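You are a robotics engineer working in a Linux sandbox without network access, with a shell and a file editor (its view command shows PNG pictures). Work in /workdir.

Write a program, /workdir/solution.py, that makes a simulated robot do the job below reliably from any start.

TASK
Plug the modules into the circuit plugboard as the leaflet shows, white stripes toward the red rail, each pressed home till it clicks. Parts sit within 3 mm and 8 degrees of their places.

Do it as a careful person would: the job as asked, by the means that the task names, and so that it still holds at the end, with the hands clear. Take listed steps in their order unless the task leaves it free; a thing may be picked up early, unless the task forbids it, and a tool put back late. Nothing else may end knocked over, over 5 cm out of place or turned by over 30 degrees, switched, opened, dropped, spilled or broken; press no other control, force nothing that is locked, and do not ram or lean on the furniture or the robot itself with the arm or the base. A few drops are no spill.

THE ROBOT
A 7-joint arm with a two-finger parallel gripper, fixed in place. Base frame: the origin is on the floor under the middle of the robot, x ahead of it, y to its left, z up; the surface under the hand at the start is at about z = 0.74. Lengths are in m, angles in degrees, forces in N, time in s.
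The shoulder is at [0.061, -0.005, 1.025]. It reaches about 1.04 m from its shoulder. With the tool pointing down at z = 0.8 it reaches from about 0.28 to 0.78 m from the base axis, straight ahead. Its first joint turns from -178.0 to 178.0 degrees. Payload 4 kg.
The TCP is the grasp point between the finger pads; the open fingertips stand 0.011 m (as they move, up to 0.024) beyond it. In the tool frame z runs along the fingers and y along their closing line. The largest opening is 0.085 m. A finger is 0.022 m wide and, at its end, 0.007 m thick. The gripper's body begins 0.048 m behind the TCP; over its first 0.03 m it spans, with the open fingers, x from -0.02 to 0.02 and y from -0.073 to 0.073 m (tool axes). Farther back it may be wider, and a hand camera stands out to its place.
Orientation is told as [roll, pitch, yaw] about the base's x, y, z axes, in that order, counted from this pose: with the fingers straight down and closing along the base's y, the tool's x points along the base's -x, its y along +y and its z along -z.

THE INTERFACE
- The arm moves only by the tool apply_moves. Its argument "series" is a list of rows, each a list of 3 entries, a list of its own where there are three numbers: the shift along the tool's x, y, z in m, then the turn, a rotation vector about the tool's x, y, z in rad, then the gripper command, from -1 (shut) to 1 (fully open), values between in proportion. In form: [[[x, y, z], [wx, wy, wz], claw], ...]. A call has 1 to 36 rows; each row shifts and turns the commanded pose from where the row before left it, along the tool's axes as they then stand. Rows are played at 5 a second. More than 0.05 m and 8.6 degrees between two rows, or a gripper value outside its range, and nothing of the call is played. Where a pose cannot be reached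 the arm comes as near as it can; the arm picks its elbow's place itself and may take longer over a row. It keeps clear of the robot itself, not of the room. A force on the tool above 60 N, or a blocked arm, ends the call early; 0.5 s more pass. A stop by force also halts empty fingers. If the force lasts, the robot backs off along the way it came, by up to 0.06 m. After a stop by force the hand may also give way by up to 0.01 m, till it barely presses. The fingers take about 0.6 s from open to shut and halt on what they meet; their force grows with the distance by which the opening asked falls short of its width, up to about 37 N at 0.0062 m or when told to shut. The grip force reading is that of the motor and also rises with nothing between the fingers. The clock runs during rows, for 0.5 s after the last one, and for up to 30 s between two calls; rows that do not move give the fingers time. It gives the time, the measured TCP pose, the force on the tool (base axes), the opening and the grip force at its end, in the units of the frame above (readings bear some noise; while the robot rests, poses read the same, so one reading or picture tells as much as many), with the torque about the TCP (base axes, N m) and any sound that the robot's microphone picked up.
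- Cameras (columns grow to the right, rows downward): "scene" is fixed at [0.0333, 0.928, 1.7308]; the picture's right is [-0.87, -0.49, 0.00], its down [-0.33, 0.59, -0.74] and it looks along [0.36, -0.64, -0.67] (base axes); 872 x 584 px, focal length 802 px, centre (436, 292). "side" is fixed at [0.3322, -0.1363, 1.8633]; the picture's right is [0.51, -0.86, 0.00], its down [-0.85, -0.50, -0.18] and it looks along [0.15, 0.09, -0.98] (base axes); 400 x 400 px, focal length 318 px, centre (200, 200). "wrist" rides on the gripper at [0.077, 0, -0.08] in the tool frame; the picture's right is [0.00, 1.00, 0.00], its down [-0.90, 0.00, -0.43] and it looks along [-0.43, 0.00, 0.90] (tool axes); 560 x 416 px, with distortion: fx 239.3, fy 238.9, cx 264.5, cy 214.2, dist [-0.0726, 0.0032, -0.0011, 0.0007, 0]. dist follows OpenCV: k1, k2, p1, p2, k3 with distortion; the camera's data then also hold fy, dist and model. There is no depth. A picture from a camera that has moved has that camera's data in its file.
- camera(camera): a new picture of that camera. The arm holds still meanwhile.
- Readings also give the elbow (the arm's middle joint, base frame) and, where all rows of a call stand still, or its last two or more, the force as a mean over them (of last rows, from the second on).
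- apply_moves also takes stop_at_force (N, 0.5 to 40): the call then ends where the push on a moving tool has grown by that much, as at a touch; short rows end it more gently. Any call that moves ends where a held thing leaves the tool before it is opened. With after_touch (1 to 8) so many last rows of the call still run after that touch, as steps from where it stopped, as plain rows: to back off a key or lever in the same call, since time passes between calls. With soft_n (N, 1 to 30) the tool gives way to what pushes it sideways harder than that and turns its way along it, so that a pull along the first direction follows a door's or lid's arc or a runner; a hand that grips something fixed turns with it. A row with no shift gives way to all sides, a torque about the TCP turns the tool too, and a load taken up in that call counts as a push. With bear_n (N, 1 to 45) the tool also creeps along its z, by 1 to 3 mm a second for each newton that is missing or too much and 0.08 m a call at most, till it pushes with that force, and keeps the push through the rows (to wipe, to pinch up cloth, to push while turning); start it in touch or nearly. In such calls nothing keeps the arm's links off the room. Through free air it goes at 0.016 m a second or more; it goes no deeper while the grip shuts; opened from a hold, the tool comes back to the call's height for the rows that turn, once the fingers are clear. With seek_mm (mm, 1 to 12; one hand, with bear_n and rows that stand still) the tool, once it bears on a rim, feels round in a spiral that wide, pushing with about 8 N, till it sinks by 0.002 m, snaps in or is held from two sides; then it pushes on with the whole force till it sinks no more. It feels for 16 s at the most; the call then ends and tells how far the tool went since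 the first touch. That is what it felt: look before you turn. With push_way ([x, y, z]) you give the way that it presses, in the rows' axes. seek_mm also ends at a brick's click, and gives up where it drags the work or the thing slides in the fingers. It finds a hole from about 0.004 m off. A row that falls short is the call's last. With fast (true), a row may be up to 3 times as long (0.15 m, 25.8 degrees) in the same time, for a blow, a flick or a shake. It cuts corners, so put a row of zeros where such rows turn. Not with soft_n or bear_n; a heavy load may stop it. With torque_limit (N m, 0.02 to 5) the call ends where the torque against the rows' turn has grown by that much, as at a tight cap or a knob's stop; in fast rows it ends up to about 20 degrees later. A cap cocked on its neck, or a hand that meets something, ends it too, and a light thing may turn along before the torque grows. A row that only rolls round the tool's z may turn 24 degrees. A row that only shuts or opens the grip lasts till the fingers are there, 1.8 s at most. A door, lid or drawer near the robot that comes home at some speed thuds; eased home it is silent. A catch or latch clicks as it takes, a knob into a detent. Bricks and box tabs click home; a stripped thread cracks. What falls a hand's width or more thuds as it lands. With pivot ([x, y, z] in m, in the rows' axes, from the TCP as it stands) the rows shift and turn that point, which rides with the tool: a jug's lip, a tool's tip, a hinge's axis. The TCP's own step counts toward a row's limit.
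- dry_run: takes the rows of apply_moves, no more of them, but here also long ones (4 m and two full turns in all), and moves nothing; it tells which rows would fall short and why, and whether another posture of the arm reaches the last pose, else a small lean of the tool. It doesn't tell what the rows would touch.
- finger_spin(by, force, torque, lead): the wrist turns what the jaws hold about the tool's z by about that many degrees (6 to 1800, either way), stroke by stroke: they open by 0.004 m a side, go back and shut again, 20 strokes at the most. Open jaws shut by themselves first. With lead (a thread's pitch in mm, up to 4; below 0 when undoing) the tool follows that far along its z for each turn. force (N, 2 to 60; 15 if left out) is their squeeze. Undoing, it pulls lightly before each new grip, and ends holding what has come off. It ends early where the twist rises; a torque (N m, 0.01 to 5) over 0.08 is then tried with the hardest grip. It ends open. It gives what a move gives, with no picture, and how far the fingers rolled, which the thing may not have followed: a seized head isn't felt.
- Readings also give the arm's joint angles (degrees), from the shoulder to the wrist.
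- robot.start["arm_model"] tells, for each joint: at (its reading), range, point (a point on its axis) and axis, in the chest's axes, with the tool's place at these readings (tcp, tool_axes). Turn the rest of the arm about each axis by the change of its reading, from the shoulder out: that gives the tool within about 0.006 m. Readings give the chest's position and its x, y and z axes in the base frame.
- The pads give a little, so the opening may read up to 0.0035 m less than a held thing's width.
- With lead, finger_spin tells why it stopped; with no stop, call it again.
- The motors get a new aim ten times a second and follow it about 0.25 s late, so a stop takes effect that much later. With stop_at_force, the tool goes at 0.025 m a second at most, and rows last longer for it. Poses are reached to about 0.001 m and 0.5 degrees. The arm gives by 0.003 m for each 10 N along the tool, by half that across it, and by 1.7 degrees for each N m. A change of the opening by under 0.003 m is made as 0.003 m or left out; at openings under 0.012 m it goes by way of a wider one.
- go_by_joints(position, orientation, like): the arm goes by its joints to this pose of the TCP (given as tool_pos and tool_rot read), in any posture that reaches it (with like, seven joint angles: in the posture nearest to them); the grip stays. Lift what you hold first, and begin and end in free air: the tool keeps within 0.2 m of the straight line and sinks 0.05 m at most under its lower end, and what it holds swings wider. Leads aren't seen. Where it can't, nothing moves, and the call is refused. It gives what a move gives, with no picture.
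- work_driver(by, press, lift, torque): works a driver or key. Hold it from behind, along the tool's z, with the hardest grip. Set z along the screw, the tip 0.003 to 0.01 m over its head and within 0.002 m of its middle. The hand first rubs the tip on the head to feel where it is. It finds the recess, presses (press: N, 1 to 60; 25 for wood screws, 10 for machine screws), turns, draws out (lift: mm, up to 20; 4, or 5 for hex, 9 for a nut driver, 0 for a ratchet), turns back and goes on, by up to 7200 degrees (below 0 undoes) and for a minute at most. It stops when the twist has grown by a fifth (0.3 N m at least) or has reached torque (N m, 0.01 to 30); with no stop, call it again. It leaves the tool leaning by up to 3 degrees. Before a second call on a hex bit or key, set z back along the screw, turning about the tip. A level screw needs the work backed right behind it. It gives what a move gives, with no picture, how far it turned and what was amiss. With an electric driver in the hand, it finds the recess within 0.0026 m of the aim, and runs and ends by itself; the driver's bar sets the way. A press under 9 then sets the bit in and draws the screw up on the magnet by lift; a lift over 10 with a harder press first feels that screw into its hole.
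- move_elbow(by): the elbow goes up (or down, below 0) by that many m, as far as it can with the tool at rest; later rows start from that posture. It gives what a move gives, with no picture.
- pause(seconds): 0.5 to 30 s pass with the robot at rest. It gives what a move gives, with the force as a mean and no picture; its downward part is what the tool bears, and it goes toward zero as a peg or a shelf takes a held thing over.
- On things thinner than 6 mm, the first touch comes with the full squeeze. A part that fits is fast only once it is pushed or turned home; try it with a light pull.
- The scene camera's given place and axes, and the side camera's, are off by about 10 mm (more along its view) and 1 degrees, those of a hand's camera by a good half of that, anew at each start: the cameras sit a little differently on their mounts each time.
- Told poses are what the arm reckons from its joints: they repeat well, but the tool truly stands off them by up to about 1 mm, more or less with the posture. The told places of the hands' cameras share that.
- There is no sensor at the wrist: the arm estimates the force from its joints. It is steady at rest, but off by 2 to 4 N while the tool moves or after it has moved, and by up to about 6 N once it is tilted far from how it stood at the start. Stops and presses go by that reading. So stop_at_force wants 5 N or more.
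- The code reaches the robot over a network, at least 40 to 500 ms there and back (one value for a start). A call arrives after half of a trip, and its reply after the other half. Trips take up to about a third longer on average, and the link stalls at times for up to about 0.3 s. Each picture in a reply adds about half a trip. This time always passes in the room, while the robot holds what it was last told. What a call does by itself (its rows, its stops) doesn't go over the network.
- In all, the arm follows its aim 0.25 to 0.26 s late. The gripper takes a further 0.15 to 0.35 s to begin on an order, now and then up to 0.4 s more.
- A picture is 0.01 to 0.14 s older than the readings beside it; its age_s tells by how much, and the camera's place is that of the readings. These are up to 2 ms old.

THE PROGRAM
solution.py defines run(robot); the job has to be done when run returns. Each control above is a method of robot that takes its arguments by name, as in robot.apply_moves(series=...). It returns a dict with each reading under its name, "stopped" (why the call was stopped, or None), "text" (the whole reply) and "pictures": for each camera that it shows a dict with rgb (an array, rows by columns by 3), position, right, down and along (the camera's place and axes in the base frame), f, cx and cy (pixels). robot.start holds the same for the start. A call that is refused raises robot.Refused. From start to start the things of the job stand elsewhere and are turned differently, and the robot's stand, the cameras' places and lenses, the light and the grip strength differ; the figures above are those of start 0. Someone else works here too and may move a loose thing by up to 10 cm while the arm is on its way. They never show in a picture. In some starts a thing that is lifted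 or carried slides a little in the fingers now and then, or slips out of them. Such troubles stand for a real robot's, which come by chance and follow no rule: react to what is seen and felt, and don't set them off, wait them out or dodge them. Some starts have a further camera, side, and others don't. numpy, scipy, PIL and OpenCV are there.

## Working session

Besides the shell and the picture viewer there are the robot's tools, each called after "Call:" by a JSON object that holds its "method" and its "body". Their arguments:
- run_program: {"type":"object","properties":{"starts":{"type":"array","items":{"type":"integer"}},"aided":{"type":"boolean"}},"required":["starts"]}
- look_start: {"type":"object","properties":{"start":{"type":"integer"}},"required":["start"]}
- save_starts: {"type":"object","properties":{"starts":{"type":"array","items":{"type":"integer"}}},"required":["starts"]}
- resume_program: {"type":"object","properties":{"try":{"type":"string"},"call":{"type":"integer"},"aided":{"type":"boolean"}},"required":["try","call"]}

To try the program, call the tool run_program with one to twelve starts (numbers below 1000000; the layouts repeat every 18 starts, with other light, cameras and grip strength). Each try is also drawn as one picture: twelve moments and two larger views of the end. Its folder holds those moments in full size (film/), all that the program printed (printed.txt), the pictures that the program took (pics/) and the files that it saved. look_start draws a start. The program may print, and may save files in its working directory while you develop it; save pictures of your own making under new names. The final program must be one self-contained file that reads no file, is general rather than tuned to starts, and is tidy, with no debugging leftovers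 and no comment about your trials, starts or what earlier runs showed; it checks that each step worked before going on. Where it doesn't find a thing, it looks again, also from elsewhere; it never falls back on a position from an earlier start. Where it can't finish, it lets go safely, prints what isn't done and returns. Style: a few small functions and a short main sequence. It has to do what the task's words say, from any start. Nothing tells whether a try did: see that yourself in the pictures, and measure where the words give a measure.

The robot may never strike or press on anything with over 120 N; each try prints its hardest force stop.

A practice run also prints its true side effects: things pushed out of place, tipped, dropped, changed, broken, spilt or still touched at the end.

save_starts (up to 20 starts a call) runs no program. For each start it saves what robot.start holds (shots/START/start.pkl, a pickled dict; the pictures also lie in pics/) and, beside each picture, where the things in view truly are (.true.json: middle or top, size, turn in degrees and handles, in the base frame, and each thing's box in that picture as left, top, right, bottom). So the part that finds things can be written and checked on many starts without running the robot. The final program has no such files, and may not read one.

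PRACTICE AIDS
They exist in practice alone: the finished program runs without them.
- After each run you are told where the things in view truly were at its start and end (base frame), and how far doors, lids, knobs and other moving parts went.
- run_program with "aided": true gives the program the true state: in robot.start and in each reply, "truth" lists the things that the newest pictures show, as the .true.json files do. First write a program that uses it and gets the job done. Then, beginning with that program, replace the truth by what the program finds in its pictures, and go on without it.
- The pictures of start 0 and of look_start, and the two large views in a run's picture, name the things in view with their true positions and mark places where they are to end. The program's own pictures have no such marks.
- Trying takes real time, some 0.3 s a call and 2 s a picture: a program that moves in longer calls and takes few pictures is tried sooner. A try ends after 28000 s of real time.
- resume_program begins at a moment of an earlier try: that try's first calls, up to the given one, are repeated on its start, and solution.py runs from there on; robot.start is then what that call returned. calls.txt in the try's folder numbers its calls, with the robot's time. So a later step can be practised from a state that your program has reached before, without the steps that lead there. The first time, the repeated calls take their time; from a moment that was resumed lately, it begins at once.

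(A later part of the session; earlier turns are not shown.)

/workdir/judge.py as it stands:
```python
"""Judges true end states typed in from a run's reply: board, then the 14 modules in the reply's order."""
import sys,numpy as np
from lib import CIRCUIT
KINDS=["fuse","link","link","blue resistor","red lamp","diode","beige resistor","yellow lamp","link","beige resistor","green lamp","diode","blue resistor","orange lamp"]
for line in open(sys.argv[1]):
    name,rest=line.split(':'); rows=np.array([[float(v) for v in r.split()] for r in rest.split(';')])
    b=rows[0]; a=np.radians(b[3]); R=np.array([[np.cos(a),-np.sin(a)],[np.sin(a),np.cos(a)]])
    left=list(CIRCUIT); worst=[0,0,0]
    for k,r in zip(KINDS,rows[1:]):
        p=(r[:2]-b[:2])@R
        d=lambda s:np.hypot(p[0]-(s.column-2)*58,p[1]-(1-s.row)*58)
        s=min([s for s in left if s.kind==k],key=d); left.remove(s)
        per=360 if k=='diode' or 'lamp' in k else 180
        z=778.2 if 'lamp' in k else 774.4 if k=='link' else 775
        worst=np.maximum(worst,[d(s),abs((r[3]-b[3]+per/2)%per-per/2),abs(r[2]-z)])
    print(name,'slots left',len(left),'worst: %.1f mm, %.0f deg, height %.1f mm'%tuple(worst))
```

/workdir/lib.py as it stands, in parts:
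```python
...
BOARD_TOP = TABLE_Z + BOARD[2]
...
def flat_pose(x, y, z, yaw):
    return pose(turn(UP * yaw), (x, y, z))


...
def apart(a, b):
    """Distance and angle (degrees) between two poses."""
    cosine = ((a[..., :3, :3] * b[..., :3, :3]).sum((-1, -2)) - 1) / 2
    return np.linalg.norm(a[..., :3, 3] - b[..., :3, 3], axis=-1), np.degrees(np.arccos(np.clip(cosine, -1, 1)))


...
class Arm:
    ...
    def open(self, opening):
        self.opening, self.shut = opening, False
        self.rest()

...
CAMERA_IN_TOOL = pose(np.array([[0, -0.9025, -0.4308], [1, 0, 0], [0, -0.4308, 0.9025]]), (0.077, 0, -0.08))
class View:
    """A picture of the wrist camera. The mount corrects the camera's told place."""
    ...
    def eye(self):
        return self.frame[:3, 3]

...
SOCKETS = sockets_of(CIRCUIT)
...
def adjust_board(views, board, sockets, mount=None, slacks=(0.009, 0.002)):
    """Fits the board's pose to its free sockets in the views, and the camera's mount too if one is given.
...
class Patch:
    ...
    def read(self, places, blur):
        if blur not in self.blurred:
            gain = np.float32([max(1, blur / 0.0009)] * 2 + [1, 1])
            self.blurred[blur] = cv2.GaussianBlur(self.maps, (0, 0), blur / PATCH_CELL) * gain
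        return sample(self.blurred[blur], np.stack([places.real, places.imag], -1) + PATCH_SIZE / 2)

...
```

View /workdir/runs/033_start540010/film.png

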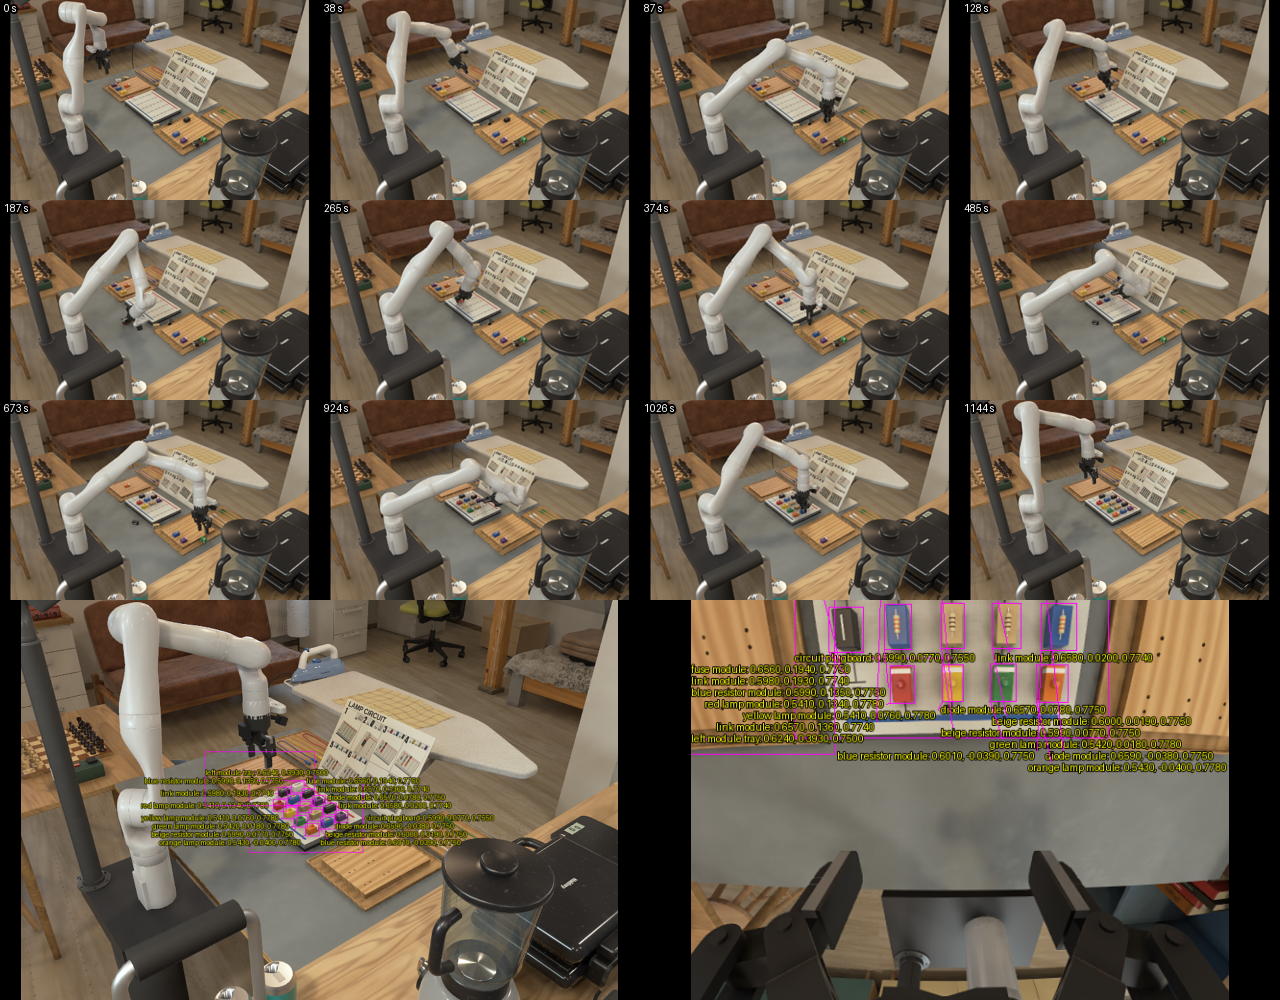

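Call:
{"method": "run_program", "body": {"starts": [540002,540004,540005,540012,540013,540014]}}

```text
start 540002: the program ran to its end; ended at 1239 s after 802 calls; force stops 1, the hardest at 60 N; side effects: none; picture: runs/034_start540002/film.png
truly, at the start (base frame, m): circuit plugboard middle [0.683, 0.024, 0.755], turned -95.0 degrees; fuse module middle [0.647, 0.287, 0.766], turned -91.0 degrees; link module middle [0.645, -0.3, 0.765], turned -90.0 degrees; link module middle [0.827, -0.264, 0.752], turned -4.0 degrees; blue resistor module middle [0.579, 0.354, 0.766], turned -91.0 degrees; red lamp module middle [0.635, 0.237, 0.76], turned -92.0 degrees; diode module middle [0.568, 0.47, 0.756], turned 100.0 degrees; beige resistor module middle [0.442, -0.42, 0.751], turned 169.0 degrees; yellow lamp module middle [0.577, 0.289, 0.769], turned -91.0 degrees; link module middle [0.655, -0.15, 0.759], turned 150.0 degrees; beige resistor module middle [0.65, 0.417, 0.766], turned 89.0 degrees; green lamp module middle [0.606, -0.415, 0.767], turned 58.0 degrees; diode module middle [0.575, -0.365, 0.766], turned -90.0 degrees; blue resistor module middle [0.489, -0.359, 0.751], turned 101.0 degrees; orange lamp module middle [0.678, 0.468, 0.76], turned 89.0 degrees; right module tray middle [0.665, -0.3, 0.75], turned -90.0 degrees
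truly, at the end (base frame, m): circuit plugboard middle [0.683, 0.024, 0.755], turned -95.0 degrees; fuse module middle [0.751, 0.135, 0.775], turned -95.0 degrees; link module middle [0.693, 0.139, 0.774], turned -95.0 degrees; link module middle [0.746, 0.077, 0.774], turned -95.0 degrees; blue resistor module middle [0.688, 0.082, 0.775], turned 85.0 degrees; red lamp module middle [0.631, 0.086, 0.778], turned -95.0 degrees; diode module middle [0.732, -0.097, 0.775], turned -95.0 degrees; beige resistor module middle [0.679, -0.034, 0.775], turned -95.0 degrees; yellow lamp module middle [0.626, 0.029, 0.778], turned -95.0 degrees; link module middle [0.737, -0.039, 0.775], turned 85.0 degrees; beige resistor module middle [0.684, 0.024, 0.775], turned -95.0 degrees; green lamp module middle [0.621, -0.029, 0.778], turned -95.0 degrees; diode module middle [0.741, 0.019, 0.775], turned -95.0 degrees; blue resistor module middle [0.674, -0.092, 0.775], turned -95.0 degrees; orange lamp module middle [0.616, -0.087, 0.778], turned -95.0 degrees; left module tray middle [0.669, 0.352, 0.75], turned -91.0 degrees
Step 1: the move ended early: stopped in row 1: the held thing left the tool.
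Step 3: the move ended early: stopped in row 8: the held thing left the tool.
Step 5: the link isn't where it was.
Step 5: the move ended early: stopped in row 11: the held thing left the tool.
All modules are plugged in and sit home.

start 540004: the program ran to its end; ended at 972 s after 665 calls; force stops 0; side effects: none; picture: runs/034_start540004/film.png
truly, at the start (base frame, m): circuit plugboard middle [0.684, 0.025, 0.755], turned -88.0 degrees; fuse module middle [0.645, 0.275, 0.766], turned -90.0 degrees; link module middle [0.645, -0.3, 0.765], turned -90.0 degrees; link module middle [0.641, -0.158, 0.758], turned -90.0 degrees; blue resistor module middle [0.575, 0.34, 0.766], turned -90.0 degrees; red lamp module middle [0.715, 0.275, 0.769], turned -90.0 degrees; diode module middle [0.597, 0.457, 0.756], turned 100.0 degrees; beige resistor module middle [0.505, -0.164, 0.752], turned 97.0 degrees; yellow lamp module middle [0.575, 0.275, 0.769], turned -90.0 degrees; link module middle [0.645, -0.235, 0.765], turned -90.0 degrees; beige resistor module middle [0.681, 0.456, 0.764], turned -79.0 degrees; green lamp module middle [0.689, -0.416, 0.76], turned -90.0 degrees; diode module middle [0.575, -0.365, 0.766], turned -90.0 degrees; blue resistor module middle [0.575, -0.3, 0.766], turned -90.0 degrees; orange lamp module middle [0.804, 0.301, 0.768], turned 114.0 degrees; right module tray middle [0.665, -0.3, 0.75], turned -90.0 degrees
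truly, at the end (base frame, m): circuit plugboard middle [0.684, 0.025, 0.755], turned -88.0 degrees; fuse module middle [0.737, 0.143, 0.775], turned -88.0 degrees; link module middle [0.679, 0.141, 0.774], turned -88.0 degrees; link module middle [0.744, -0.031, 0.774], turned -88.0 degrees; blue resistor module middle [0.688, -0.091, 0.775], turned 92.0 degrees; red lamp module middle [0.624, 0.081, 0.778], turned -88.0 degrees; diode module middle [0.746, -0.089, 0.775], turned -88.0 degrees; beige resistor module middle [0.686, -0.033, 0.775], turned -88.0 degrees; yellow lamp module middle [0.626, 0.023, 0.778], turned -88.0 degrees; link module middle [0.74, 0.085, 0.774], turned -88.0 degrees; beige resistor module middle [0.684, 0.025, 0.775], turned 92.0 degrees; green lamp module middle [0.628, -0.035, 0.779], turned -88.0 degrees; diode module middle [0.742, 0.027, 0.775], turned -88.0 degrees; blue resistor module middle [0.682, 0.083, 0.775], turned -88.0 degrees; orange lamp module middle [0.63, -0.093, 0.778], turned -88.0 degrees; left module tray middle [0.664, 0.341, 0.75], turned -90.0 degrees
Step 9: the fingers missed the green lamp.
All modules are plugged in and sit home.

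start 540005: the program ran to its end; ended at 1007 s after 702 calls; force stops 0; side effects: none; picture: runs/034_start540005/film.png
truly, at the start (base frame, m): circuit plugboard middle [0.615, 0.02, 0.755], turned -90.0 degrees; fuse module middle [0.595, 0.275, 0.766], turned -90.0 degrees; link module middle [0.595, -0.3, 0.765], turned -90.0 degrees; link module middle [0.665, -0.235, 0.765], turned -90.0 degrees; blue resistor module middle [0.525, 0.34, 0.766], turned -90.0 degrees; red lamp module middle [0.665, 0.275, 0.769], turned -90.0 degrees; diode module middle [0.525, 0.405, 0.766], turned -90.0 degrees; beige resistor module middle [0.492, -0.191, 0.757], turned -76.0 degrees; yellow lamp module middle [0.525, 0.275, 0.769], turned -90.0 degrees; link module middle [0.581, -0.162, 0.752], turned 98.0 degrees; beige resistor module middle [0.781, 0.3, 0.758], turned 177.0 degrees; green lamp module middle [0.664, -0.453, 0.751], turned 16.0 degrees; diode module middle [0.525, -0.365, 0.766], turned -90.0 degrees; blue resistor module middle [0.525, -0.3, 0.766], turned -90.0 degrees; orange lamp module middle [0.546, 0.196, 0.757], turned -28.0 degrees; right module tray middle [0.615, -0.3, 0.75], turned -90.0 degrees
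truly, at the end (base frame, m): circuit plugboard middle [0.614, 0.02, 0.755], turned -90.0 degrees; fuse module middle [0.672, 0.136, 0.775], turned -90.0 degrees; link module middle [0.672, 0.078, 0.774], turned -90.0 degrees; link module middle [0.614, 0.136, 0.774], turned -90.0 degrees; blue resistor module middle [0.614, -0.096, 0.775], turned -90.0 degrees; red lamp module middle [0.556, 0.078, 0.778], turned -90.0 degrees; diode module middle [0.672, 0.02, 0.775], turned -90.0 degrees; beige resistor module middle [0.614, 0.02, 0.775], turned 90.0 degrees; yellow lamp module middle [0.556, 0.02, 0.778], turned -90.0 degrees; link module middle [0.672, -0.038, 0.774], turned -90.0 degrees; beige resistor module middle [0.614, -0.038, 0.775], turned -90.0 degrees; green lamp module middle [0.556, -0.038, 0.778], turned -90.0 degrees; diode module middle [0.672, -0.096, 0.775], turned -90.0 degrees; blue resistor module middle [0.614, 0.078, 0.775], turned 90.0 degrees; orange lamp module middle [0.556, -0.096, 0.778], turned -90.0 degrees; left module tray middle [0.615, 0.34, 0.75], turned -90.0 degrees
Step 9: the green lamp doesn't find its holes.
All modules are plugged in and sit home.

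start 540012: the program ran to its end; ended at 956 s after 650 calls; force stops 1, the hardest at 60 N; side effects: none; picture: runs/034_start540012/film.png
truly, at the start (base frame, m): circuit plugboard middle [0.596, 0.186, 0.755], turned -176.0 degrees; fuse module middle [0.595, 0.425, 0.766], turned -90.0 degrees; link module middle [0.743, -0.04, 0.757], turned 84.0 degrees; link module middle [0.56, -0.032, 0.756], turned 93.0 degrees; blue resistor module middle [0.433, 0.597, 0.751], turned 158.0 degrees; red lamp module middle [0.665, 0.425, 0.769], turned -90.0 degrees; diode module middle [0.525, 0.555, 0.766], turned -90.0 degrees; beige resistor module middle [0.51, -0.268, 0.756], turned 120.0 degrees; yellow lamp module middle [0.504, 0.597, 0.767], turned -92.0 degrees; link module middle [0.595, -0.085, 0.765], turned -90.0 degrees; beige resistor module middle [0.61, 0.692, 0.758], turned 14.0 degrees; green lamp module middle [0.626, -0.33, 0.751], turned 90.0 degrees; diode module middle [0.525, -0.215, 0.766], turned -90.0 degrees; blue resistor module middle [0.525, -0.15, 0.766], turned -90.0 degrees; orange lamp module middle [0.582, 0.378, 0.767], turned 80.0 degrees
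truly, at the end (base frame, m): circuit plugboard middle [0.59, 0.181, 0.755], turned -178.0 degrees; fuse module middle [0.708, 0.127, 0.775], turned 2.0 degrees; link module middle [0.65, 0.125, 0.774], turned 2.0 degrees; link module middle [0.534, 0.121, 0.774], turned 2.0 degrees; blue resistor module middle [0.474, 0.177, 0.775], turned 2.0 degrees; red lamp module middle [0.646, 0.241, 0.778], turned -178.0 degrees; diode module middle [0.476, 0.119, 0.775], turned -178.0 degrees; beige resistor module middle [0.59, 0.181, 0.775], turned 2.0 degrees; yellow lamp module middle [0.588, 0.239, 0.778], turned -178.0 degrees; link module middle [0.706, 0.185, 0.774], turned 2.0 degrees; beige resistor module middle [0.532, 0.179, 0.775], turned -178.0 degrees; green lamp module middle [0.53, 0.237, 0.778], turned -178.0 degrees; diode module middle [0.592, 0.123, 0.775], turned -178.0 degrees; blue resistor module middle [0.648, 0.183, 0.775], turned 2.0 degrees; orange lamp module middle [0.472, 0.235, 0.778], turned -178.0 degrees; right module tray middle [0.614, -0.15, 0.75], turned -90.0 degrees
All modules are plugged in and sit home.

start 540013: the program ran to its end; ended at 951 s after 644 calls; force stops 0; side effects: none; picture: runs/034_start540013/film.png
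truly, at the start (base frame, m): circuit plugboard middle [0.676, 0.053, 0.755], turned -91.0 degrees; fuse module middle [0.609, 0.274, 0.756], turned -154.0 degrees; link module middle [0.836, -0.181, 0.759], turned -6.0 degrees; link module middle [0.653, -0.135, 0.759], turned 90.0 degrees; blue resistor module middle [0.575, 0.39, 0.766], turned -90.0 degrees; red lamp module middle [0.715, 0.325, 0.769], turned -90.0 degrees; diode module middle [0.575, 0.455, 0.766], turned -90.0 degrees; beige resistor module middle [0.505, -0.055, 0.758], turned -162.0 degrees; yellow lamp module middle [0.575, 0.325, 0.769], turned -90.0 degrees; link module middle [0.645, -0.185, 0.765], turned -90.0 degrees; beige resistor module middle [0.711, 0.567, 0.751], turned 23.0 degrees; green lamp module middle [0.672, -0.396, 0.752], turned -100.0 degrees; diode module middle [0.575, -0.315, 0.766], turned -90.0 degrees; blue resistor module middle [0.575, -0.25, 0.766], turned -90.0 degrees; orange lamp module middle [0.645, 0.39, 0.769], turned -90.0 degrees
truly, at the end (base frame, m): circuit plugboard middle [0.676, 0.053, 0.755], turned -91.0 degrees; fuse module middle [0.736, 0.168, 0.775], turned -91.0 degrees; link module middle [0.733, -0.006, 0.774], turned -91.0 degrees; link module middle [0.735, 0.11, 0.774], turned 89.0 degrees; blue resistor module middle [0.677, 0.111, 0.775], turned -91.0 degrees; red lamp module middle [0.619, 0.111, 0.778], turned -91.0 degrees; diode module middle [0.733, -0.064, 0.775], turned -91.0 degrees; beige resistor module middle [0.675, -0.005, 0.775], turned -91.0 degrees; yellow lamp module middle [0.618, 0.053, 0.778], turned -91.0 degrees; link module middle [0.678, 0.169, 0.774], turned -91.0 degrees; beige resistor module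 middle [0.676, 0.053, 0.775], turned -91.0 degrees; green lamp module middle [0.617, -0.005, 0.778], turned -91.0 degrees; diode module middle [0.734, 0.052, 0.775], turned -91.0 degrees; blue resistor module middle [0.675, -0.063, 0.775], turned -91.0 degrees; orange lamp module middle [0.617, -0.063, 0.778], turned -91.0 degrees
Step 2: the move ended early: stopped in row 12: the held thing left the tool.
All modules are plugged in and sit home.

start 540014: the program ran to its end; ended at 1438 s after 873 calls; force stops 1, the hardest at 60 N; side effects: none; picture: runs/034_start540014/film.png
truly, at the start (base frame, m): circuit plugboard middle [0.606, -0.006, 0.755], turned -10.0 degrees; fuse module middle [0.595, 0.275, 0.766], turned -90.0 degrees; link module middle [0.577, -0.19, 0.764], turned 18.0 degrees; link module middle [0.665, -0.235, 0.765], turned -90.0 degrees; blue resistor module middle [0.525, 0.34, 0.766], turned -90.0 degrees; red lamp module middle [0.571, 0.226, 0.768], turned 170.0 degrees; diode module middle [0.408, 0.44, 0.751], turned 81.0 degrees; beige resistor module middle [0.396, -0.368, 0.751], turned -114.0 degrees; yellow lamp module middle [0.525, 0.275, 0.769], turned -90.0 degrees; link module middle [0.595, -0.235, 0.765], turned -90.0 degrees; beige resistor module middle [0.684, 0.525, 0.758], turned -43.0 degrees; green lamp module middle [0.675, -0.45, 0.752], turned -123.0 degrees; diode module middle [0.525, -0.365, 0.766], turned -90.0 degrees; blue resistor module middle [0.525, -0.3, 0.766], turned -90.0 degrees; orange lamp module middle [0.595, 0.34, 0.769], turned -90.0 degrees; right module tray middle [0.615, -0.3, 0.75], turned -90.0 degrees
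truly, at the end (base frame, m): circuit plugboard middle [0.592, -0.018, 0.755], turned -9.0 degrees; fuse module middle [0.487, 0.058, 0.775], turned -9.0 degrees; link module middle [0.659, 0.031, 0.774], turned 171.0 degrees; link module middle [0.477, 0.0, 0.774], turned 171.0 degrees; blue resistor module middle [0.535, -0.009, 0.775], turned 171.0 degrees; red lamp module middle [0.526, -0.066, 0.778], turned -9.0 degrees; diode module middle [0.716, 0.021, 0.775], turned -9.0 degrees; beige resistor module middle [0.592, -0.018, 0.775], turned -9.0 degrees; yellow lamp module middle [0.583, -0.075, 0.778], turned -9.0 degrees; link module middle [0.544, 0.049, 0.774], turned 171.0 degrees; beige resistor module middle [0.649, -0.027, 0.775], turned -9.0 degrees; green lamp module middle [0.64, -0.085, 0.778], turned -9.0 degrees; diode module middle [0.601, 0.04, 0.775], turned -9.0 degrees; blue resistor module middle [0.707, -0.036, 0.775], turned 171.0 degrees; orange lamp module middle [0.697, -0.094, 0.778], turned -9.0 degrees; right module tray middle [0.615, -0.3, 0.75], turned -90.0 degrees
Step 4: the blue resistor isn't where it was.
Step 14: the move ended early: stopped in row 7: the held thing left the tool.
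Step 14: the diode isn't under the fingers.
All modules are plugged in and sit home.
```

```bash
cd /workdir && cat > end034.txt <<'E'
540002:683 24 755 -95;751 135 775 -95;693 139 774 -95;746 77 774 -95;688 82 775 85;631 86 778 -95;732 -97 775 -95;679 -34 775 -95;626 29 778 -95;737 -39 775 85;684 24 775 -95;621 -29 778 -95;741 19 775 -95;674 -92 775 -95;616 -87 778 -95
540004:684 25 755 -88;737 143 775 -88;679 141 774 -88;744 -31 774 -88;688 -91 775 92;624 81 778 -88;746 -89 775 -88;686 -33 775 -88;626 23 778 -88;740 85 774 -88;684 25 775 92;628 -35 779 -88;742 27 775 -88;682 83 775 -88;630 -93 778 -88
540005:614 20 755 -90;672 136 775 -90;672 78 774 -90;614 136 774 -90;614 -96 775 -90;556 78 778 -90;672 20 775 -90;614 20 775 90;556 20 778 -90;672 -38 774 -90;614 -38 775 -90;556 -38 778 -90;672 -96 775 -90;614 78 775 90;556 -96 778 -90
540012:590 181 755 -178;708 127 775 2;650 125 774 2;534 121 774 2;474 177 775 2;646 241 778 -178;476 119 775 -178;590 181 775 2;588 239 778 -178;706 185 774 2;532 179 775 -178;530 237 778 -178;592 123 775 -178;648 183 775 2;472 235 778 -178
540013:676 53 755 -91;736 168 775 -91;733 -6 774 -91;735 110 774 89;677 111 775 -91;619 111 778 -91;733 -64 775 -91;675 -5 775 -91;618 53 778 -91;678 169 774 -91;676 53 775 -91;617 -5 778 -91;734 52 775 -91;675 -63 775 -91;617 -63 778 -91
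540014:592 -18 755 -9;487 58 775 -9;659 31 774 171;477 0 774 171;535 -9 775 171;526 -66 778 -9;716 21 775 -9;592 -18 775 -9;583 -75 778 -9;544 49 774 171;649 -27 775 -9;640 -85 778 -9;601 40 775 -9;707 -36 775 171;697 -94 778 -9
E
python3 judge.py end034.txt; ls runs/034_start540014 runs/034_start540014/pics | head -20; grep -hv "s dry_run$\|s apply_moves$\|s camera$" runs/034_start540014/calls.txt | cut -c1-170 | head -60
```

```text
540002 slots left 0 worst: 1.4 mm, 0 deg, height 0.6 mm
540004 slots left 0 worst: 1.0 mm, 0 deg, height 0.8 mm
540005 slots left 0 worst: 0.0 mm, 0 deg, height 0.4 mm
540012 slots left 0 worst: 0.1 mm, 0 deg, height 0.4 mm
540013 slots left 0 worst: 1.4 mm, 0 deg, height 0.4 mm
540014 slots left 0 worst: 1.0 mm, 0 deg, height 0.4 mm
runs/034_start540014:
calls.txt
film
film.png
pics
printed.txt
solution.py

runs/034_start540014/pics:
000_scene.json
000_scene.png
000_side.json
000_side.png
000_wrist.json
000_wrist.png
004_wrist.json
004_wrist.png
007_wrist.json
007_wrist.png
011_wrist.json
```

```bash
cd /workdir && cat devlog.py | head -120; cat t46.py; cat runs/034_start540014/pics/001_wrist.json 2>/dev/null
```

```text
# ======== development harness
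import pickle, time, traceback
np.set_printoptions(suppress=True, precision=4, linewidth=200)
_LOG = open('log.txt', 'w'); _EV = []; _S = dict(n=0, pics=0, truth=[], t=0)
def _log(*a): print(*a, file=_LOG, flush=True)
_call = Arm.call
def _logged_call(self, control, **kw):
    _S['n'] += 1
    if _S['t'] - _S.setdefault('t0', self.state['time_s']) > 2600: raise RuntimeError('ABORT: too long')
    try: r = _call(self, control, **kw)
    except Exception as e:
        _log('   !!', _S['n'], control, repr(e)[:300]); raise
    if control == 'camera':
        _S['pics'] += 1; _S['truth'] = r.get('truth', [])
        p = {k: v for k, v in r['pictures']['wrist'].items() if k != 'rgb'}
        _EV.append(('pic', _S['n'], _S['pics'], p, self.tool, self.state['finger_gap'], _S['truth']))
    elif control == 'dry_run':
        if 'would fall short' in r: _log('   ', _S['n'], 'dry', str(r['would fall short'])[:100])
    else:
        _S['t'] = r['time_s']
        o = {k: v for k, v in kw.items() if k not in ('series', 'push_way')}
        if o or r['stopped'] or r.get('heard') or self.shut or len(kw.get('series', '')) < 3:
            _log('   ', _S['n'], f"t{r['time_s']:.0f}", len(kw.get('series', '')), o, np.round(r['tool_pos'], 4), 'F', r['ft_force'], 'gap', r['finger_gap'], r['grip_force'],
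                 (r['stopped'] or '')[:110], r.get('heard') or '', r.get('the tool went since the first touch', ''))
    return r
Arm.call = _logged_call
def _vs_truth(m):
    T = [t for t in _S['truth'] if t['name'] == m.kind + ' module']
    F = m.frame; top = 0.010 if m.kind.endswith('lamp') else 0.003 if m.kind == 'link' else 0.004
    c = F[:3, 3] + F[:3, 2] * (top - 0.014) / 2; tilt = np.degrees(np.arccos(np.clip(F[2, 2], -1, 1))); yaw = np.degrees(np.arctan2(F[1, 0], F[0, 0]))
    s = f'{F[:3, 3].round(4)} yaw {yaw:.0f} tilt {tilt:.0f}'
    if T:
        t = min(T, key=lambda t: np.linalg.norm(c - t['centre'])); k = 360 if striped(m.kind) else 180
        s += f" ERR {((c - t['centre']) * 1000).round(1)} {(yaw - t['yaw'] + k / 2) % k - k / 2:.0f} {tilt - t['tilt']:.0f}"
    return s
def _wrap(name, before=None, after=None):
    f = globals()[name]
    def g(*a, **k):
        n0, p0, t0 = _S['n'], _S['pics'], time.process_time()
        pre = before(*a, **k) if before else None
        if isinstance(pre, str): _log(f'{name} call {n0}', pre)
        try: r = f(*a, **k)
        except Setback as e:
            if not hasattr(e, 'told'): _log(f'  SETBACK in {name} call {_S["n"]} pic {_S["pics"]}: {e} {_EVS[-6:]}')
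            e.told = 1; pickle.dump(_EV, open('events.pkl', 'wb')); raise
        if after: _log(f'{name} calls {n0}-{_S["n"]} pics {p0 + 1}-{_S["pics"]} cpu {time.process_time() - t0:.1f}', after(r, pre, *a, **k))
        return r
    globals()[name] = g
def _lean(T): return f'L{np.degrees(np.arccos(min(1, -T[2, 2]))):.0f}'
def _note(tag, b, m, *more):
    _EV.append((tag, _S['n'], _S['pics'], m.kind, m.frame.copy(), None if m.hold is None else m.hold.poses.copy(), b.board.copy(), b.mount, b.white, *more))
_ev = evidence; _EVS = []
def evidence(p, k, f):
    e = _ev(p, k, f); _EVS.append(round(float(e))); return e
def _evs():
    s = str(_EVS[-6:]); _EVS.clear(); return s
def _after_survey(r, pre, b):
    _EVS.clear(); _EV.append(('survey', _S['n'], _S['pics'], b.board, b.mount, b.white, b.fixtures.frames, b.fixtures.halves, b.holes, [(m.kind, m.frame) for m in b.loose]))
    return f'board {b.board[:3, 3]} {np.degrees(np.arctan2(b.board[1, 0], b.board[0, 0])):.1f} mount {b.mount[:3, 3]} boxes {len(b.fixtures.frames)} holes {len(b.holes) // 2} modules {len(b.loose)}/{len(b.todo)}'
def _after_hand(r, pre, b, m):
    _note('hand', b, m, pre[0]); d = np.linalg.inv(pre[0]) @ np.eye(4); e = np.linalg.inv(m.hold.poses)
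    return f'slid {((e[:3, 3] - d[:3, 3]) * 1000).round(1)} {apart(d, e)[1]:.1f} board moved {((b.board[:3, 3] - pre[1][:3, 3]) * 1000).round(1)} {_vs_truth(m)}'
_wrap('survey', None, _after_survey)
_wrap('measure', None, lambda r, pre, b, m: (_note('measure', b, m), f'{m.kind} {_vs_truth(m)} ev {_evs()} off slot {((m.place - b.slot(b.todo[0])[:3, 3]) * 1000).round(1)}')[1])
_wrap('measure_in_hand', lambda b, m: (m.hold.poses.copy(), b.board.copy()), _after_hand)
_wrap('take', lambda b, m, g: (_note('take', b, m, g.poses), f'w{g.widths:.3f} flaw {g.flaws:.1f} {_lean(m.frame @ g.poses)} at {(m.frame @ g.poses)[:3, 3]}')[1], lambda *a: 'ev ' + _evs())
_wrap('put', lambda b, m, g: f'goal {g[:3, 3]} tilt {np.degrees(np.arccos(min(1, g[2, 2]))):.0f} {_lean(g @ m.hold.poses)} tool {(g @ m.hold.poses)[:3, 3]}')
_wrap('plug_in', lambda b, m: f'======== step {CIRCUIT.index(b.todo[0]) + 1} {m.kind} t={_S["t"]:.0f}')
_wrap('press_home', lambda b, m: 'PRESS')
_wrap('drag_out', lambda b, m, p: 'DRAG')
_wrap('free_hand', lambda b: 'FREE HAND')
_run = run
def run(robot):
    try: _run(robot)
    except Exception:
        _log(traceback.format_exc()); print(traceback.format_exc()[-400:])
    _log('end', _S['n'], 'calls', _S['pics'], 'pics', _S['t'], 's, cpu', round(time.process_time()))
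    pickle.dump(_EV, open('events.pkl', 'wb'))
from replay import *
import sys
def sheet(items,name='v/a.png',cols=3):
    ims=[cv2.cvtColor(np.uint8(Run(r).view(k).rgb),cv2.COLOR_RGB2BGR) for r,k in items]
    for im,(r,k) in zip(ims,items): cv2.putText(im,f'{r} {k}',(5,20),0,0.6,(0,0,255),2)
    while len(ims)%cols: ims.append(np.zeros_like(ims[0]))
    cv2.imwrite(name,np.vstack([np.hstack(ims[i:i+cols]) for i in range(0,len(ims),cols)]))
if __name__=='__main__':
    a=sys.argv[1:]; items=[]
    for x in a:
        if '_' in x: r=x
        else: items.append((r,int(x)))
    sheet(items)
```

```bash
cd /workdir && cat > t62.py <<'E'
import sys,glob,json,os
from lib import *
def load(f,mount=np.eye(4)):
    p=json.load(open(f[:-4]+'.json')); p['rgb']=cv2.imread(f)[...,::-1]
    v=View(p,np.eye(4),0.085,mount); v.tool=v.told@np.linalg.inv(CAMERA_IN_TOOL); return v
run=sys.argv[1]; fs=sorted(glob.glob(f'runs/{run}/pics/*_wrist.png'))[1:]
views=[load(f) for f in fs[:15]]
board=flat_pose(float(sys.argv[2]),float(sys.argv[3]),BOARD_TOP,np.radians(float(sys.argv[4])))
board,mount,n=adjust_board(views,board,SOCKETS,np.eye(4),(0.03,0.03,0.005,0.002))
print(board[:3,3],n); last=board
for f in fs[15:]:
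    v=load(f,mount)
    b,_,n=adjust_board([v],board,SOCKETS,None,(0.0099,0.002))
    if n>=5:
        board=b
        d,a=apart(board,last)
        if d>0.0015 or a>0.6:
            print(os.path.basename(f),n,(board[:2,3]*1000).round(1),round(np.degrees(np.arctan2(board[1,0],board[0,0])),1)); last=board
E
python3 t62.py 034_start540014 0.606 -0.006 -10; echo; python3 t62.py 034_start540012 0.596 0.186 -176
```

```text
[ 0.60723995 -0.00552582  0.77002892] 207
138_wrist.png 16 [605.   -7.9] -9.5
152_wrist.png 19 [602.8  -9.2] -9.3
178_wrist.png 8 [602.4  -7.4] -9.5
244_wrist.png 11 [598.4 -12.6] -7.8
313_wrist.png 13 [594.3 -16.6] -9.1
379_wrist.png 6 [594.1 -14.6] -9.2
396_wrist.png 10 [592.5 -19.1] -9.0
418_wrist.png 14 [592.1 -17.4] -9.3
508_wrist.png 6 [592.2 -19.2] -8.8
557_wrist.png 7 [592.2 -17.3] -9.1
560_wrist.png 6 [592.3 -16.4] -9.8
563_wrist.png 5 [593.  -16.8] -9.0
584_wrist.png 6 [592.5 -18.2] -9.3
790_wrist.png 6 [599.6 -25.2] -9.1
855_wrist.png 7 [600.3 -26.5] -8.9

[0.595724   0.18640765 0.7701571 ] 206
112_wrist.png 16 [594.  184.2] -176.9
238_wrist.png 15 [590.4 180.5] -178.1
529_wrist.png 6 [589.6 182. ] -177.6
```

```bash
cd /workdir && sed -n '122,152p;228,246p;298,314p' runs/034_start540014/calls.txt | tr '\n' ';' ; echo; ls runs/034_start540014/pics | grep png | sed 's/_wrist.png//' | tr '\n' ' ' | cut -c1-420
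```

```text
122 222.8 s apply_moves;123 225.2 s apply_moves;124 236.2 s apply_moves;125 237.7 s apply_moves;126 239.4 s apply_moves;127 239.7 s dry_run;128 241.6 s apply_moves;129 241.8 s camera;130 242.2 s dry_run;131 243.8 s apply_moves;132 244.0 s camera;133 245.1 s dry_run;134 247.3 s apply_moves;135 247.6 s camera;136 247.9 s dry_run;137 250.7 s apply_moves;138 250.9 s camera;139 252.1 s dry_run;140 254.9 s apply_moves;141 255.2 s camera;142 257.4 s apply_moves;143 259.0 s apply_moves;144 260.8 s apply_moves;145 261.7 s apply_moves;146 262.0 s dry_run;147 267.3 s apply_moves;148 267.5 s camera;149 269.1 s apply_moves;150 271.8 s apply_moves;151 289.6 s apply_moves;152 289.8 s camera;228 422.3 s dry_run;229 423.9 s apply_moves;230 424.1 s camera;231 424.6 s dry_run;232 426.2 s apply_moves;233 426.5 s camera;234 427.4 s dry_run;235 429.7 s apply_moves;236 429.9 s camera;237 430.3 s dry_run;238 432.0 s apply_moves;239 432.2 s camera;240 433.8 s dry_run;241 439.8 s apply_moves;242 440.0 s camera;243 442.5 s apply_moves;244 444.2 s apply_moves;245 445.9 s apply_moves;246 446.2 s dry_run;298 547.3 s apply_moves;299 547.5 s camera;300 548.6 s dry_run;301 552.1 s apply_moves;302 552.3 s camera;303 552.7 s dry_run;304 554.4 s apply_moves;305 554.7 s camera;306 558.2 s dry_run;307 560.6 s apply_moves;308 560.9 s camera;309 563.4 s apply_moves;310 565.4 s apply_moves;311 567.1 s apply_moves;312 567.3 s dry_run;313 572.0 s apply_moves;314 574.0 s apply_moves;
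000_scene.png 000_side.png 000 004 007 011 014 018 022 025 029 032 036 039 042 046 049 053 057 060 064 072 081 085 088 091 095 102 112 115 119 122 126 133 138 143 152 155 158 162 165 173 178 183 186 189 194 197 200 203 206 209 212 216 219 222 226 229 232 239 244 249 252 262 265 268 271 274 281 290 293 296 299 302 308 313 320 323 332 335 339 342 345 358 361 364 370 374 379 382 385 391 396 402 405 414 418 421 424 427 4
```

```bash
cd /workdir && python3 - <<'E'
import glob,os,cv2,numpy as np
r='runs/034_start540014'
calls=[l.split() for l in open(r+'/calls.txt')]
fs=sorted(glob.glob(r+'/pics/*_wrist.png'))[1:]
k=0;out=[];t0=0;seg=[]
for c in calls:
    t=float(c[1])
    if c[3]=='camera':
        out.append((os.path.basename(fs[k])[:3],c[0],seg));seg=[];k+=1
    elif c[3]!='dry_run': seg.append(round(t-t0,1))
    t0=t
for o in out:
    if 110<int(o[0])<160 or 225<int(o[0])<250 or 295<int(o[0])<325 or 360<int(o[0])<400: print(o)
names=['126','133','138','143','152','232','239','244','302','308','313','320']
ims=[cv2.resize(cv2.imread(f'{r}/pics/{n}_wrist.png'),None,fx=.75,fy=.75,interpolation=cv2.INTER_AREA) for n in names]
for im,n in zip(ims,names): cv2.putText(im,n,(5,20),0,0.7,(0,0,255),2)
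cv2.imwrite('v/a.png',np.vstack([np.hstack(ims[i:i+3]) for i in range(0,12,3)]))
E
```

```text
('112', '94', [1.7, 2.1, 6.7, 1.5, 1.8, 1.8])
('115', '97', [1.5])
('119', '100', [2.1])
('122', '103', [1.8])
('126', '106', [6.1])
('133', '112', [2.5, 1.6, 1.7, 6.8])
('138', '116', [1.5, 2.4, 17.3])
('143', '121', [2.0, 1.1, 1.2])
('152', '129', [1.7, 2.4, 11.0, 1.5, 1.7, 1.9])
('155', '132', [1.6])
('158', '135', [2.2])
('226', '197', [5.3])
('229', '200', [1.7])
('232', '203', [1.7])
('239', '209', [2.3, 1.5, 1.9, 4.6])
('244', '213', [1.7, 2.7, 17.3])
('249', '218', [2.2, 1.8, 1.9])
('296', '262', [2.3])
('299', '265', [1.7])
('302', '268', [1.9])
('308', '274', [2.3, 1.5, 1.8, 4.1])
('313', '278', [1.7, 2.6, 17.3])
('320', '284', [2.2, 2.4, 1.2, 1.8])
('323', '287', [1.7])
('361', '323', [2.3])
('364', '326', [2.5])
('370', '332', [2.5, 2.3, 1.7, 7.2])
('374', '335', [1.5, 2.8])
('379', '340', [1.6, 1.7, 2.8])
('382', '343', [2.1])
('385', '346', [3.7])
('391', '352', [2.5, 1.9, 1.7, 4.0])
('396', '356', [1.8, 2.5, 17.3])
```

View /workdir/v/a.png

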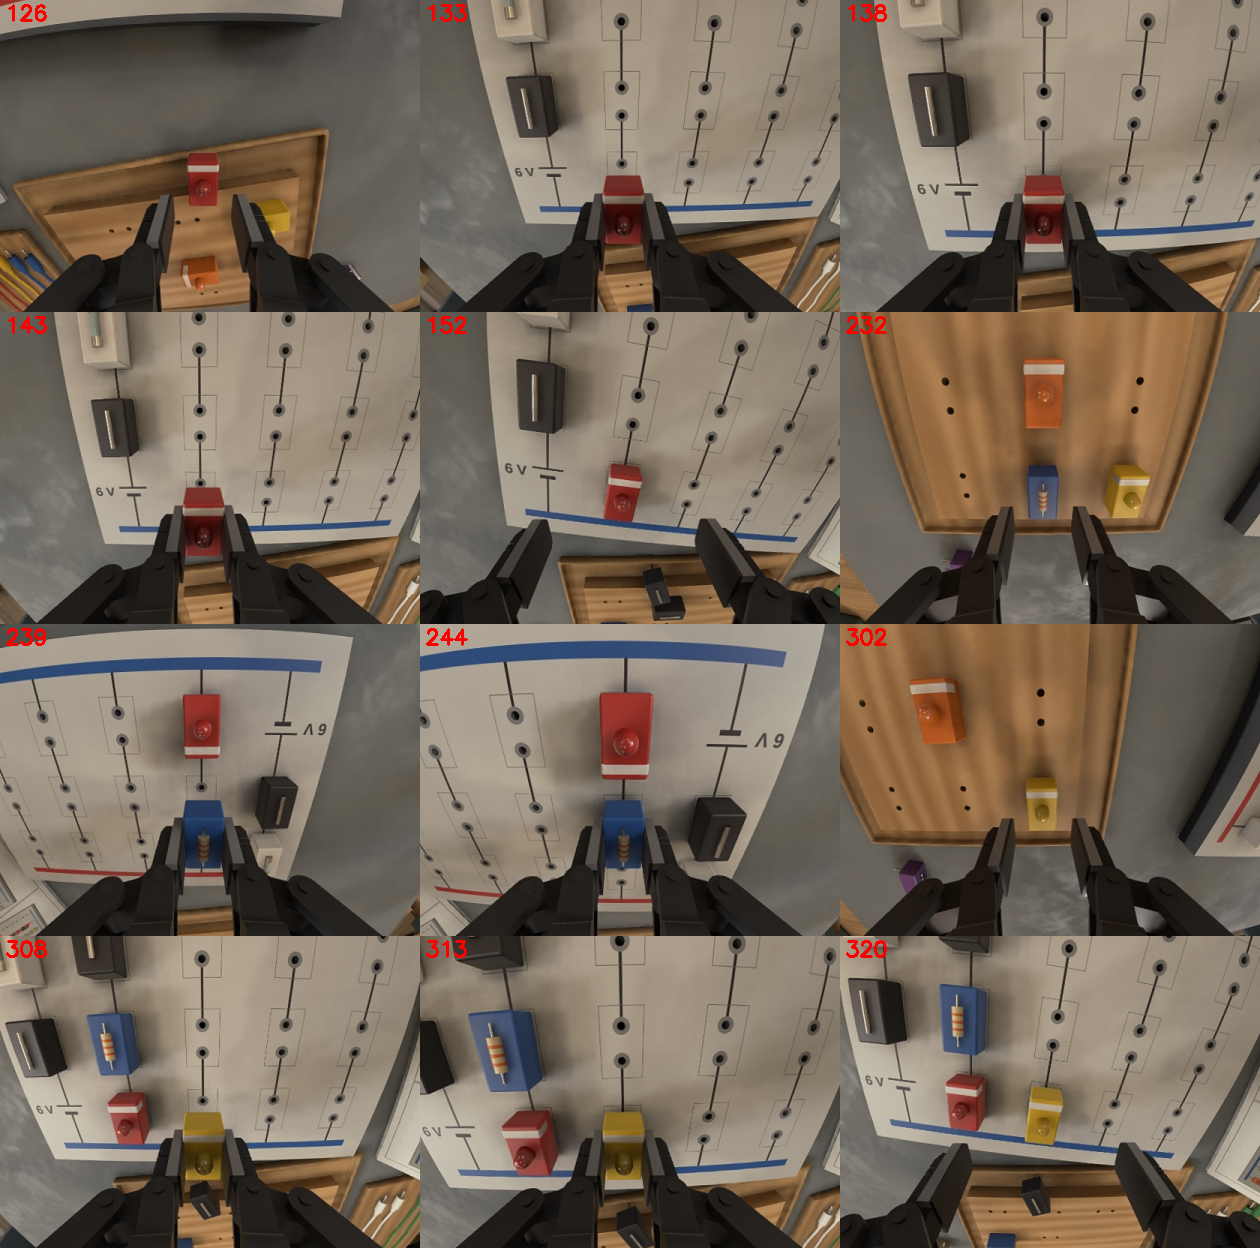

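```bash
cd /workdir && ls runs/*/log.txt | wc -l; grep -B4 -A4 "seek_mm" runs/032_start31415/log.txt | cut -c1-260 | sed -n '1,32p'
```

```text
77
    59 t113 15 {} [0.6157 0.1359 0.8342] F [1.7, -1.0, 1.7] gap 0.0221 37.9   
measure_in_hand calls 59-60 pics 19-19 cpu 0.1 slid [-2.1  0.   0.9] 1.2 board moved [ 0.4 -0.2  0. ] [0.6136 0.1359 0.8137] yaw 90 tilt 1
    61 t116 4 {'stop_at_force': 12} [0.6189 0.1354 0.8197] F [0.8, -1.7, 1.3] gap 0.0221 38.0   
    62 t118 10 {'stop_at_force': 6} [0.6184 0.1357 0.8131] F [1.1, 0.0, 2.8] gap 0.0221 37.8 stopped in row 6: the force on the tool changed by as much as was asked; the commanded pose now lies on the ro  
    63 t125 3 {'bear_n': 42, 'seek_mm': 4} [0.6165 0.1361 0.7982] F [-1.2, -1.2, 4.0] gap 0.0221 38.3 stopped in row 3: it sank and bears again, or is held from two sides; the commanded pose is now the measured o snap [-0.0028, 0.0003, -0.0148]
    64 t127 2 {} [0.6164 0.1361 0.7981] F [1.2, -1.0, 1.0] gap 0.0355 0.0   
    67 t132 2 {} [0.612  0.1362 0.8276] F [1.3, -1.1, 0.6] gap 0.0848 0.1   
measure calls 65-71 pics 20-21 cpu 1.5 link [0.6149 0.1359 0.7791] yaw -91 tilt 0 ev [86, 103] off slot [ 0.2  0.  -0.8]
plug_in call 71 ======== step 2 fuse t=134
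--
    85 t157 9 {} [0.6726 0.1355 0.8339] F [1.9, -0.3, 1.8] gap 0.0221 38.2   
measure_in_hand calls 85-86 pics 25-25 cpu 0.1 slid [-1.1 -0.   0.8] 0.5 board moved [-0.4 -0.2  0. ] [0.6716 0.1355 0.8135] yaw 90 tilt 1
    87 t159 4 {'stop_at_force': 12} [0.6737 0.1354 0.8194] F [1.4, 0.1, 1.9] gap 0.0221 37.8   
    88 t162 10 {'stop_at_force': 6} [0.6737 0.1358 0.8108] F [1.4, -0.6, 2.0] gap 0.0221 37.9 stopped in row 9: the force on the tool changed by as much as was asked; the commanded pose now lies on the ro  
    89 t168 3 {'bear_n': 42, 'seek_mm': 4} [0.6737 0.1357 0.7997] F [-1.6, -0.5, 5.1] gap 0.0221 38.0 stopped in row 3: it sank and bears again, or is held from two sides; the commanded pose is now the measured o snap [-0.0001, 0.0, -0.0105]
    90 t170 2 {} [0.6736 0.1357 0.7997] F [0.9, -0.7, 2.2] gap 0.0355 0.0   
    93 t175 2 {} [0.6706 0.1361 0.8288] F [0.2, -1.5, 1.3] gap 0.0851 0.1   
measure calls 91-97 pics 26-27 cpu 0.9 fuse [0.6728 0.1357 0.7791] yaw 89 tilt 0 ev [57, 63] off slot [-0.  -0.1 -0.8]
plug_in call 97 ======== step 3 red lamp t=178
--
    111 t200 11 {} [0.5567 0.077  0.8343] F [1.8, 0.9, 0.6] gap 0.0221 37.6   
measure_in_hand calls 111-112 pics 31-31 cpu 0.1 slid [-1.3 -0.   0.6] 0.5 board moved [-0.   0.4  0. ] [0.5554 0.077  0.8141] yaw -90 tilt 0
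    113 t202 4 {'stop_at_force': 12} [0.558  0.0783 0.8188] F [1.9, -0.2, 2.5] gap 0.0221 37.7   
    114 t204 10 {'stop_at_force': 6} [0.5582 0.0782 0.8131] F [0.9, -1.1, 1.8] gap 0.0221 38.1 stopped in row 6: the force on the tool changed by as much as was asked; the commanded pose now lies on the ro  
    115 t223 3 {'bear_n': 42, 'seek_mm': 4} [0.5568 0.0779 0.799 ] F [-2.0, -0.3, 1.8] gap 0.0221 37.4 stopped in row 3: it sank and bears again, or is held from two sides; the commanded pose is now the measured o snap [-0.0015, -0.0002, -0.0144]
    116 t224 2 {} [0.5577 0.0778 0.7985] F [-0.5, -0.8, 0.9] gap 0.0355 0.1   
    119 t229 2 {} [0.5539 0.0781 0.8282] F [1.0, -0.8, 0.7] gap 0.0848 0.1   
measure calls 117-123 pics 32-33 cpu 0.8 red lamp [0.5569 0.0778 0.7801] yaw -91 tilt 0 ev [103, 97] off slot [0.3 0.2 0.3]
plug_in call 123 ======== step 4 blue resistor t=233
--
    137 t261 30 {} [0.6147 0.0779 0.8342] F [-0.2, 0.2, 1.4] gap 0.0221 38.5   
measure_in_hand calls 137-138 pics 37-37 cpu 0.1 slid [-2.1  0.   0.9] 0.4 board moved [0.1 0.3 0. ] [0.6127 0.0779 0.8137] yaw -90 tilt 0
```

```bash
cd /workdir && cat > t63.py <<'E'
import re,glob,collections,sys,numpy as np
def vec(s): return np.array([float(x) for x in s.replace(',',' ').split()])
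def seeks(pat):
    out=[]
    for f in sorted(glob.glob(pat)):
        L=open(f).read().split('\n'); lean=0; kind=''
        for i,l in enumerate(L):
            if l.startswith('plug_in'): kind=l.split('step ')[1].split(' t=')[0]
            if l.startswith('put '): lean=int(re.search(r' L(\d+)',l)[1])
            if "'bear_n': 42" in l and 'seek_mm' in l and L[i-3].startswith('measure_in_hand'):
                P=lambda l:vec(re.search(r'\} \[([^\]]*)\]',l)[1]); T=lambda l:int(re.search(r' t(\d+) ',l)[1]); F=lambda l:vec(re.search(r'F \[([^\]]*)\]',l)[1])
                mz=vec(re.findall(r'\[([^\]]*)\]',L[i-3])[2])[2]
                try: hz=P(L[i-4])[2]
                except Exception: continue
                h=(mz-(hz-P(L[i-1])[2])-0.780)*1000
                why=re.search(r'stopped in row \d+: ([^;]*)',l); why=why[1][:44] if why else '-'
                nxt=next((m for m in L[i+1:i+4] if m.startswith('measure_in_hand')),None)
                moved=after=None
                if nxt: v=re.findall(r'\[([^\]]*)\]',nxt); moved=vec(v[1])[:2]; after=(vec(v[2])[2]-0.78)*1000
                out.append(dict(run=f.split('/')[1],call=l.split()[0],kind=kind,lean=lean,h=h,dt=T(l)-T(L[i-1]),why=why,snap='snap' in l.split(';')[-1] or 'snap' in l[-45:],d=(P(l)-P(L[i-1]))*1000,moved=moved,after=after,F0=F(L[i-1])))
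    return out
if __name__=='__main__':
    S=seeks('runs/02[567]*/log.txt')+seeks('runs/032*/log.txt')
    print(len(S))
    c=collections.defaultdict(list)
    for s in S: c[s['why'],s['snap']].append(s)
    for k,v in c.items(): print(k,len(v),'h',np.percentile([s['h'] for s in v],[0,10,50,90,100]).round(1),'dt',np.percentile([s['dt'] for s in v],[10,50,90]))
    print(np.histogram([s['h'] for s in S],np.arange(0,19))[0])
    for s in S:
        if s['moved'] is not None and np.linalg.norm(s['moved'])>1.5: print(s['run'],s['call'],s['kind'],s['lean'],'h %.1f'%s['h'],s['dt'],s['why'][:22],s['d'].round(1),s['moved'],'after %.1f'%s['after'],s['F0'])
E
python3 t63.py
```

```text
707
('it sank and bears again, or is held from two', True) 589 h [ 5.1  9.  10.8 13.8 17.7] dt [4.  6.  9.2]
('-', False) 54 h [-1.6  4.1 10.4 15.6 19.2] dt [17. 17. 18.]
('it sank and bears again, or is held from two', False) 64 h [ 6.5  7.7 11.2 13.9 18.9] dt [ 5.  8. 14.]
[  1   0   0   3   5   6  13  26  43 127 140  77 123  79  38  15   3   4]
025_start120 157 4 blue resistor 0 h 4.1 17 - [ 0.1 -1.7 -2.6] [-0.2 -1.8] after 1.5 [ 1.4  2.  -1.9]
025_start122 103 2 fuse 0 h 5.5 17 - [-2.2  0.5 -1.4] [-2.1  0.5] after 4.5 [0.4 0.  0.2]
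025_start122 349 8 diode 0 h 6.4 17 - [-1.7  0.1 -3.2] [-2.2  0.5] after 3.0 [-1.1 -0.8 -4.5]
032_start16180 228 5 link 0 h 4.1 18 - [-1.1 -2.2 -4.2] [-0.9 -1.5] after 0.2 [-1.2  0.1  1. ]
032_start301 561 12 orange lamp 0 h 11.1 17 - [-0.6 -0.4 -5.1] [1.9 0.2] after 5.8 [0.2 0.9 2.2]
032_start31415 302 9 green lamp 40 h 4.8 18 - [-1.6  0.3 -1.4] [-1.5  0.2] after 3.6 [ 1.7 -0.7  2.4]
032_start69314 168 5 link 0 h 6.0 17 - [-2.  -1.1 -3.1] [-1.7 -0. ] after 3.1 [-1.6 -0.4 -2.5]
```

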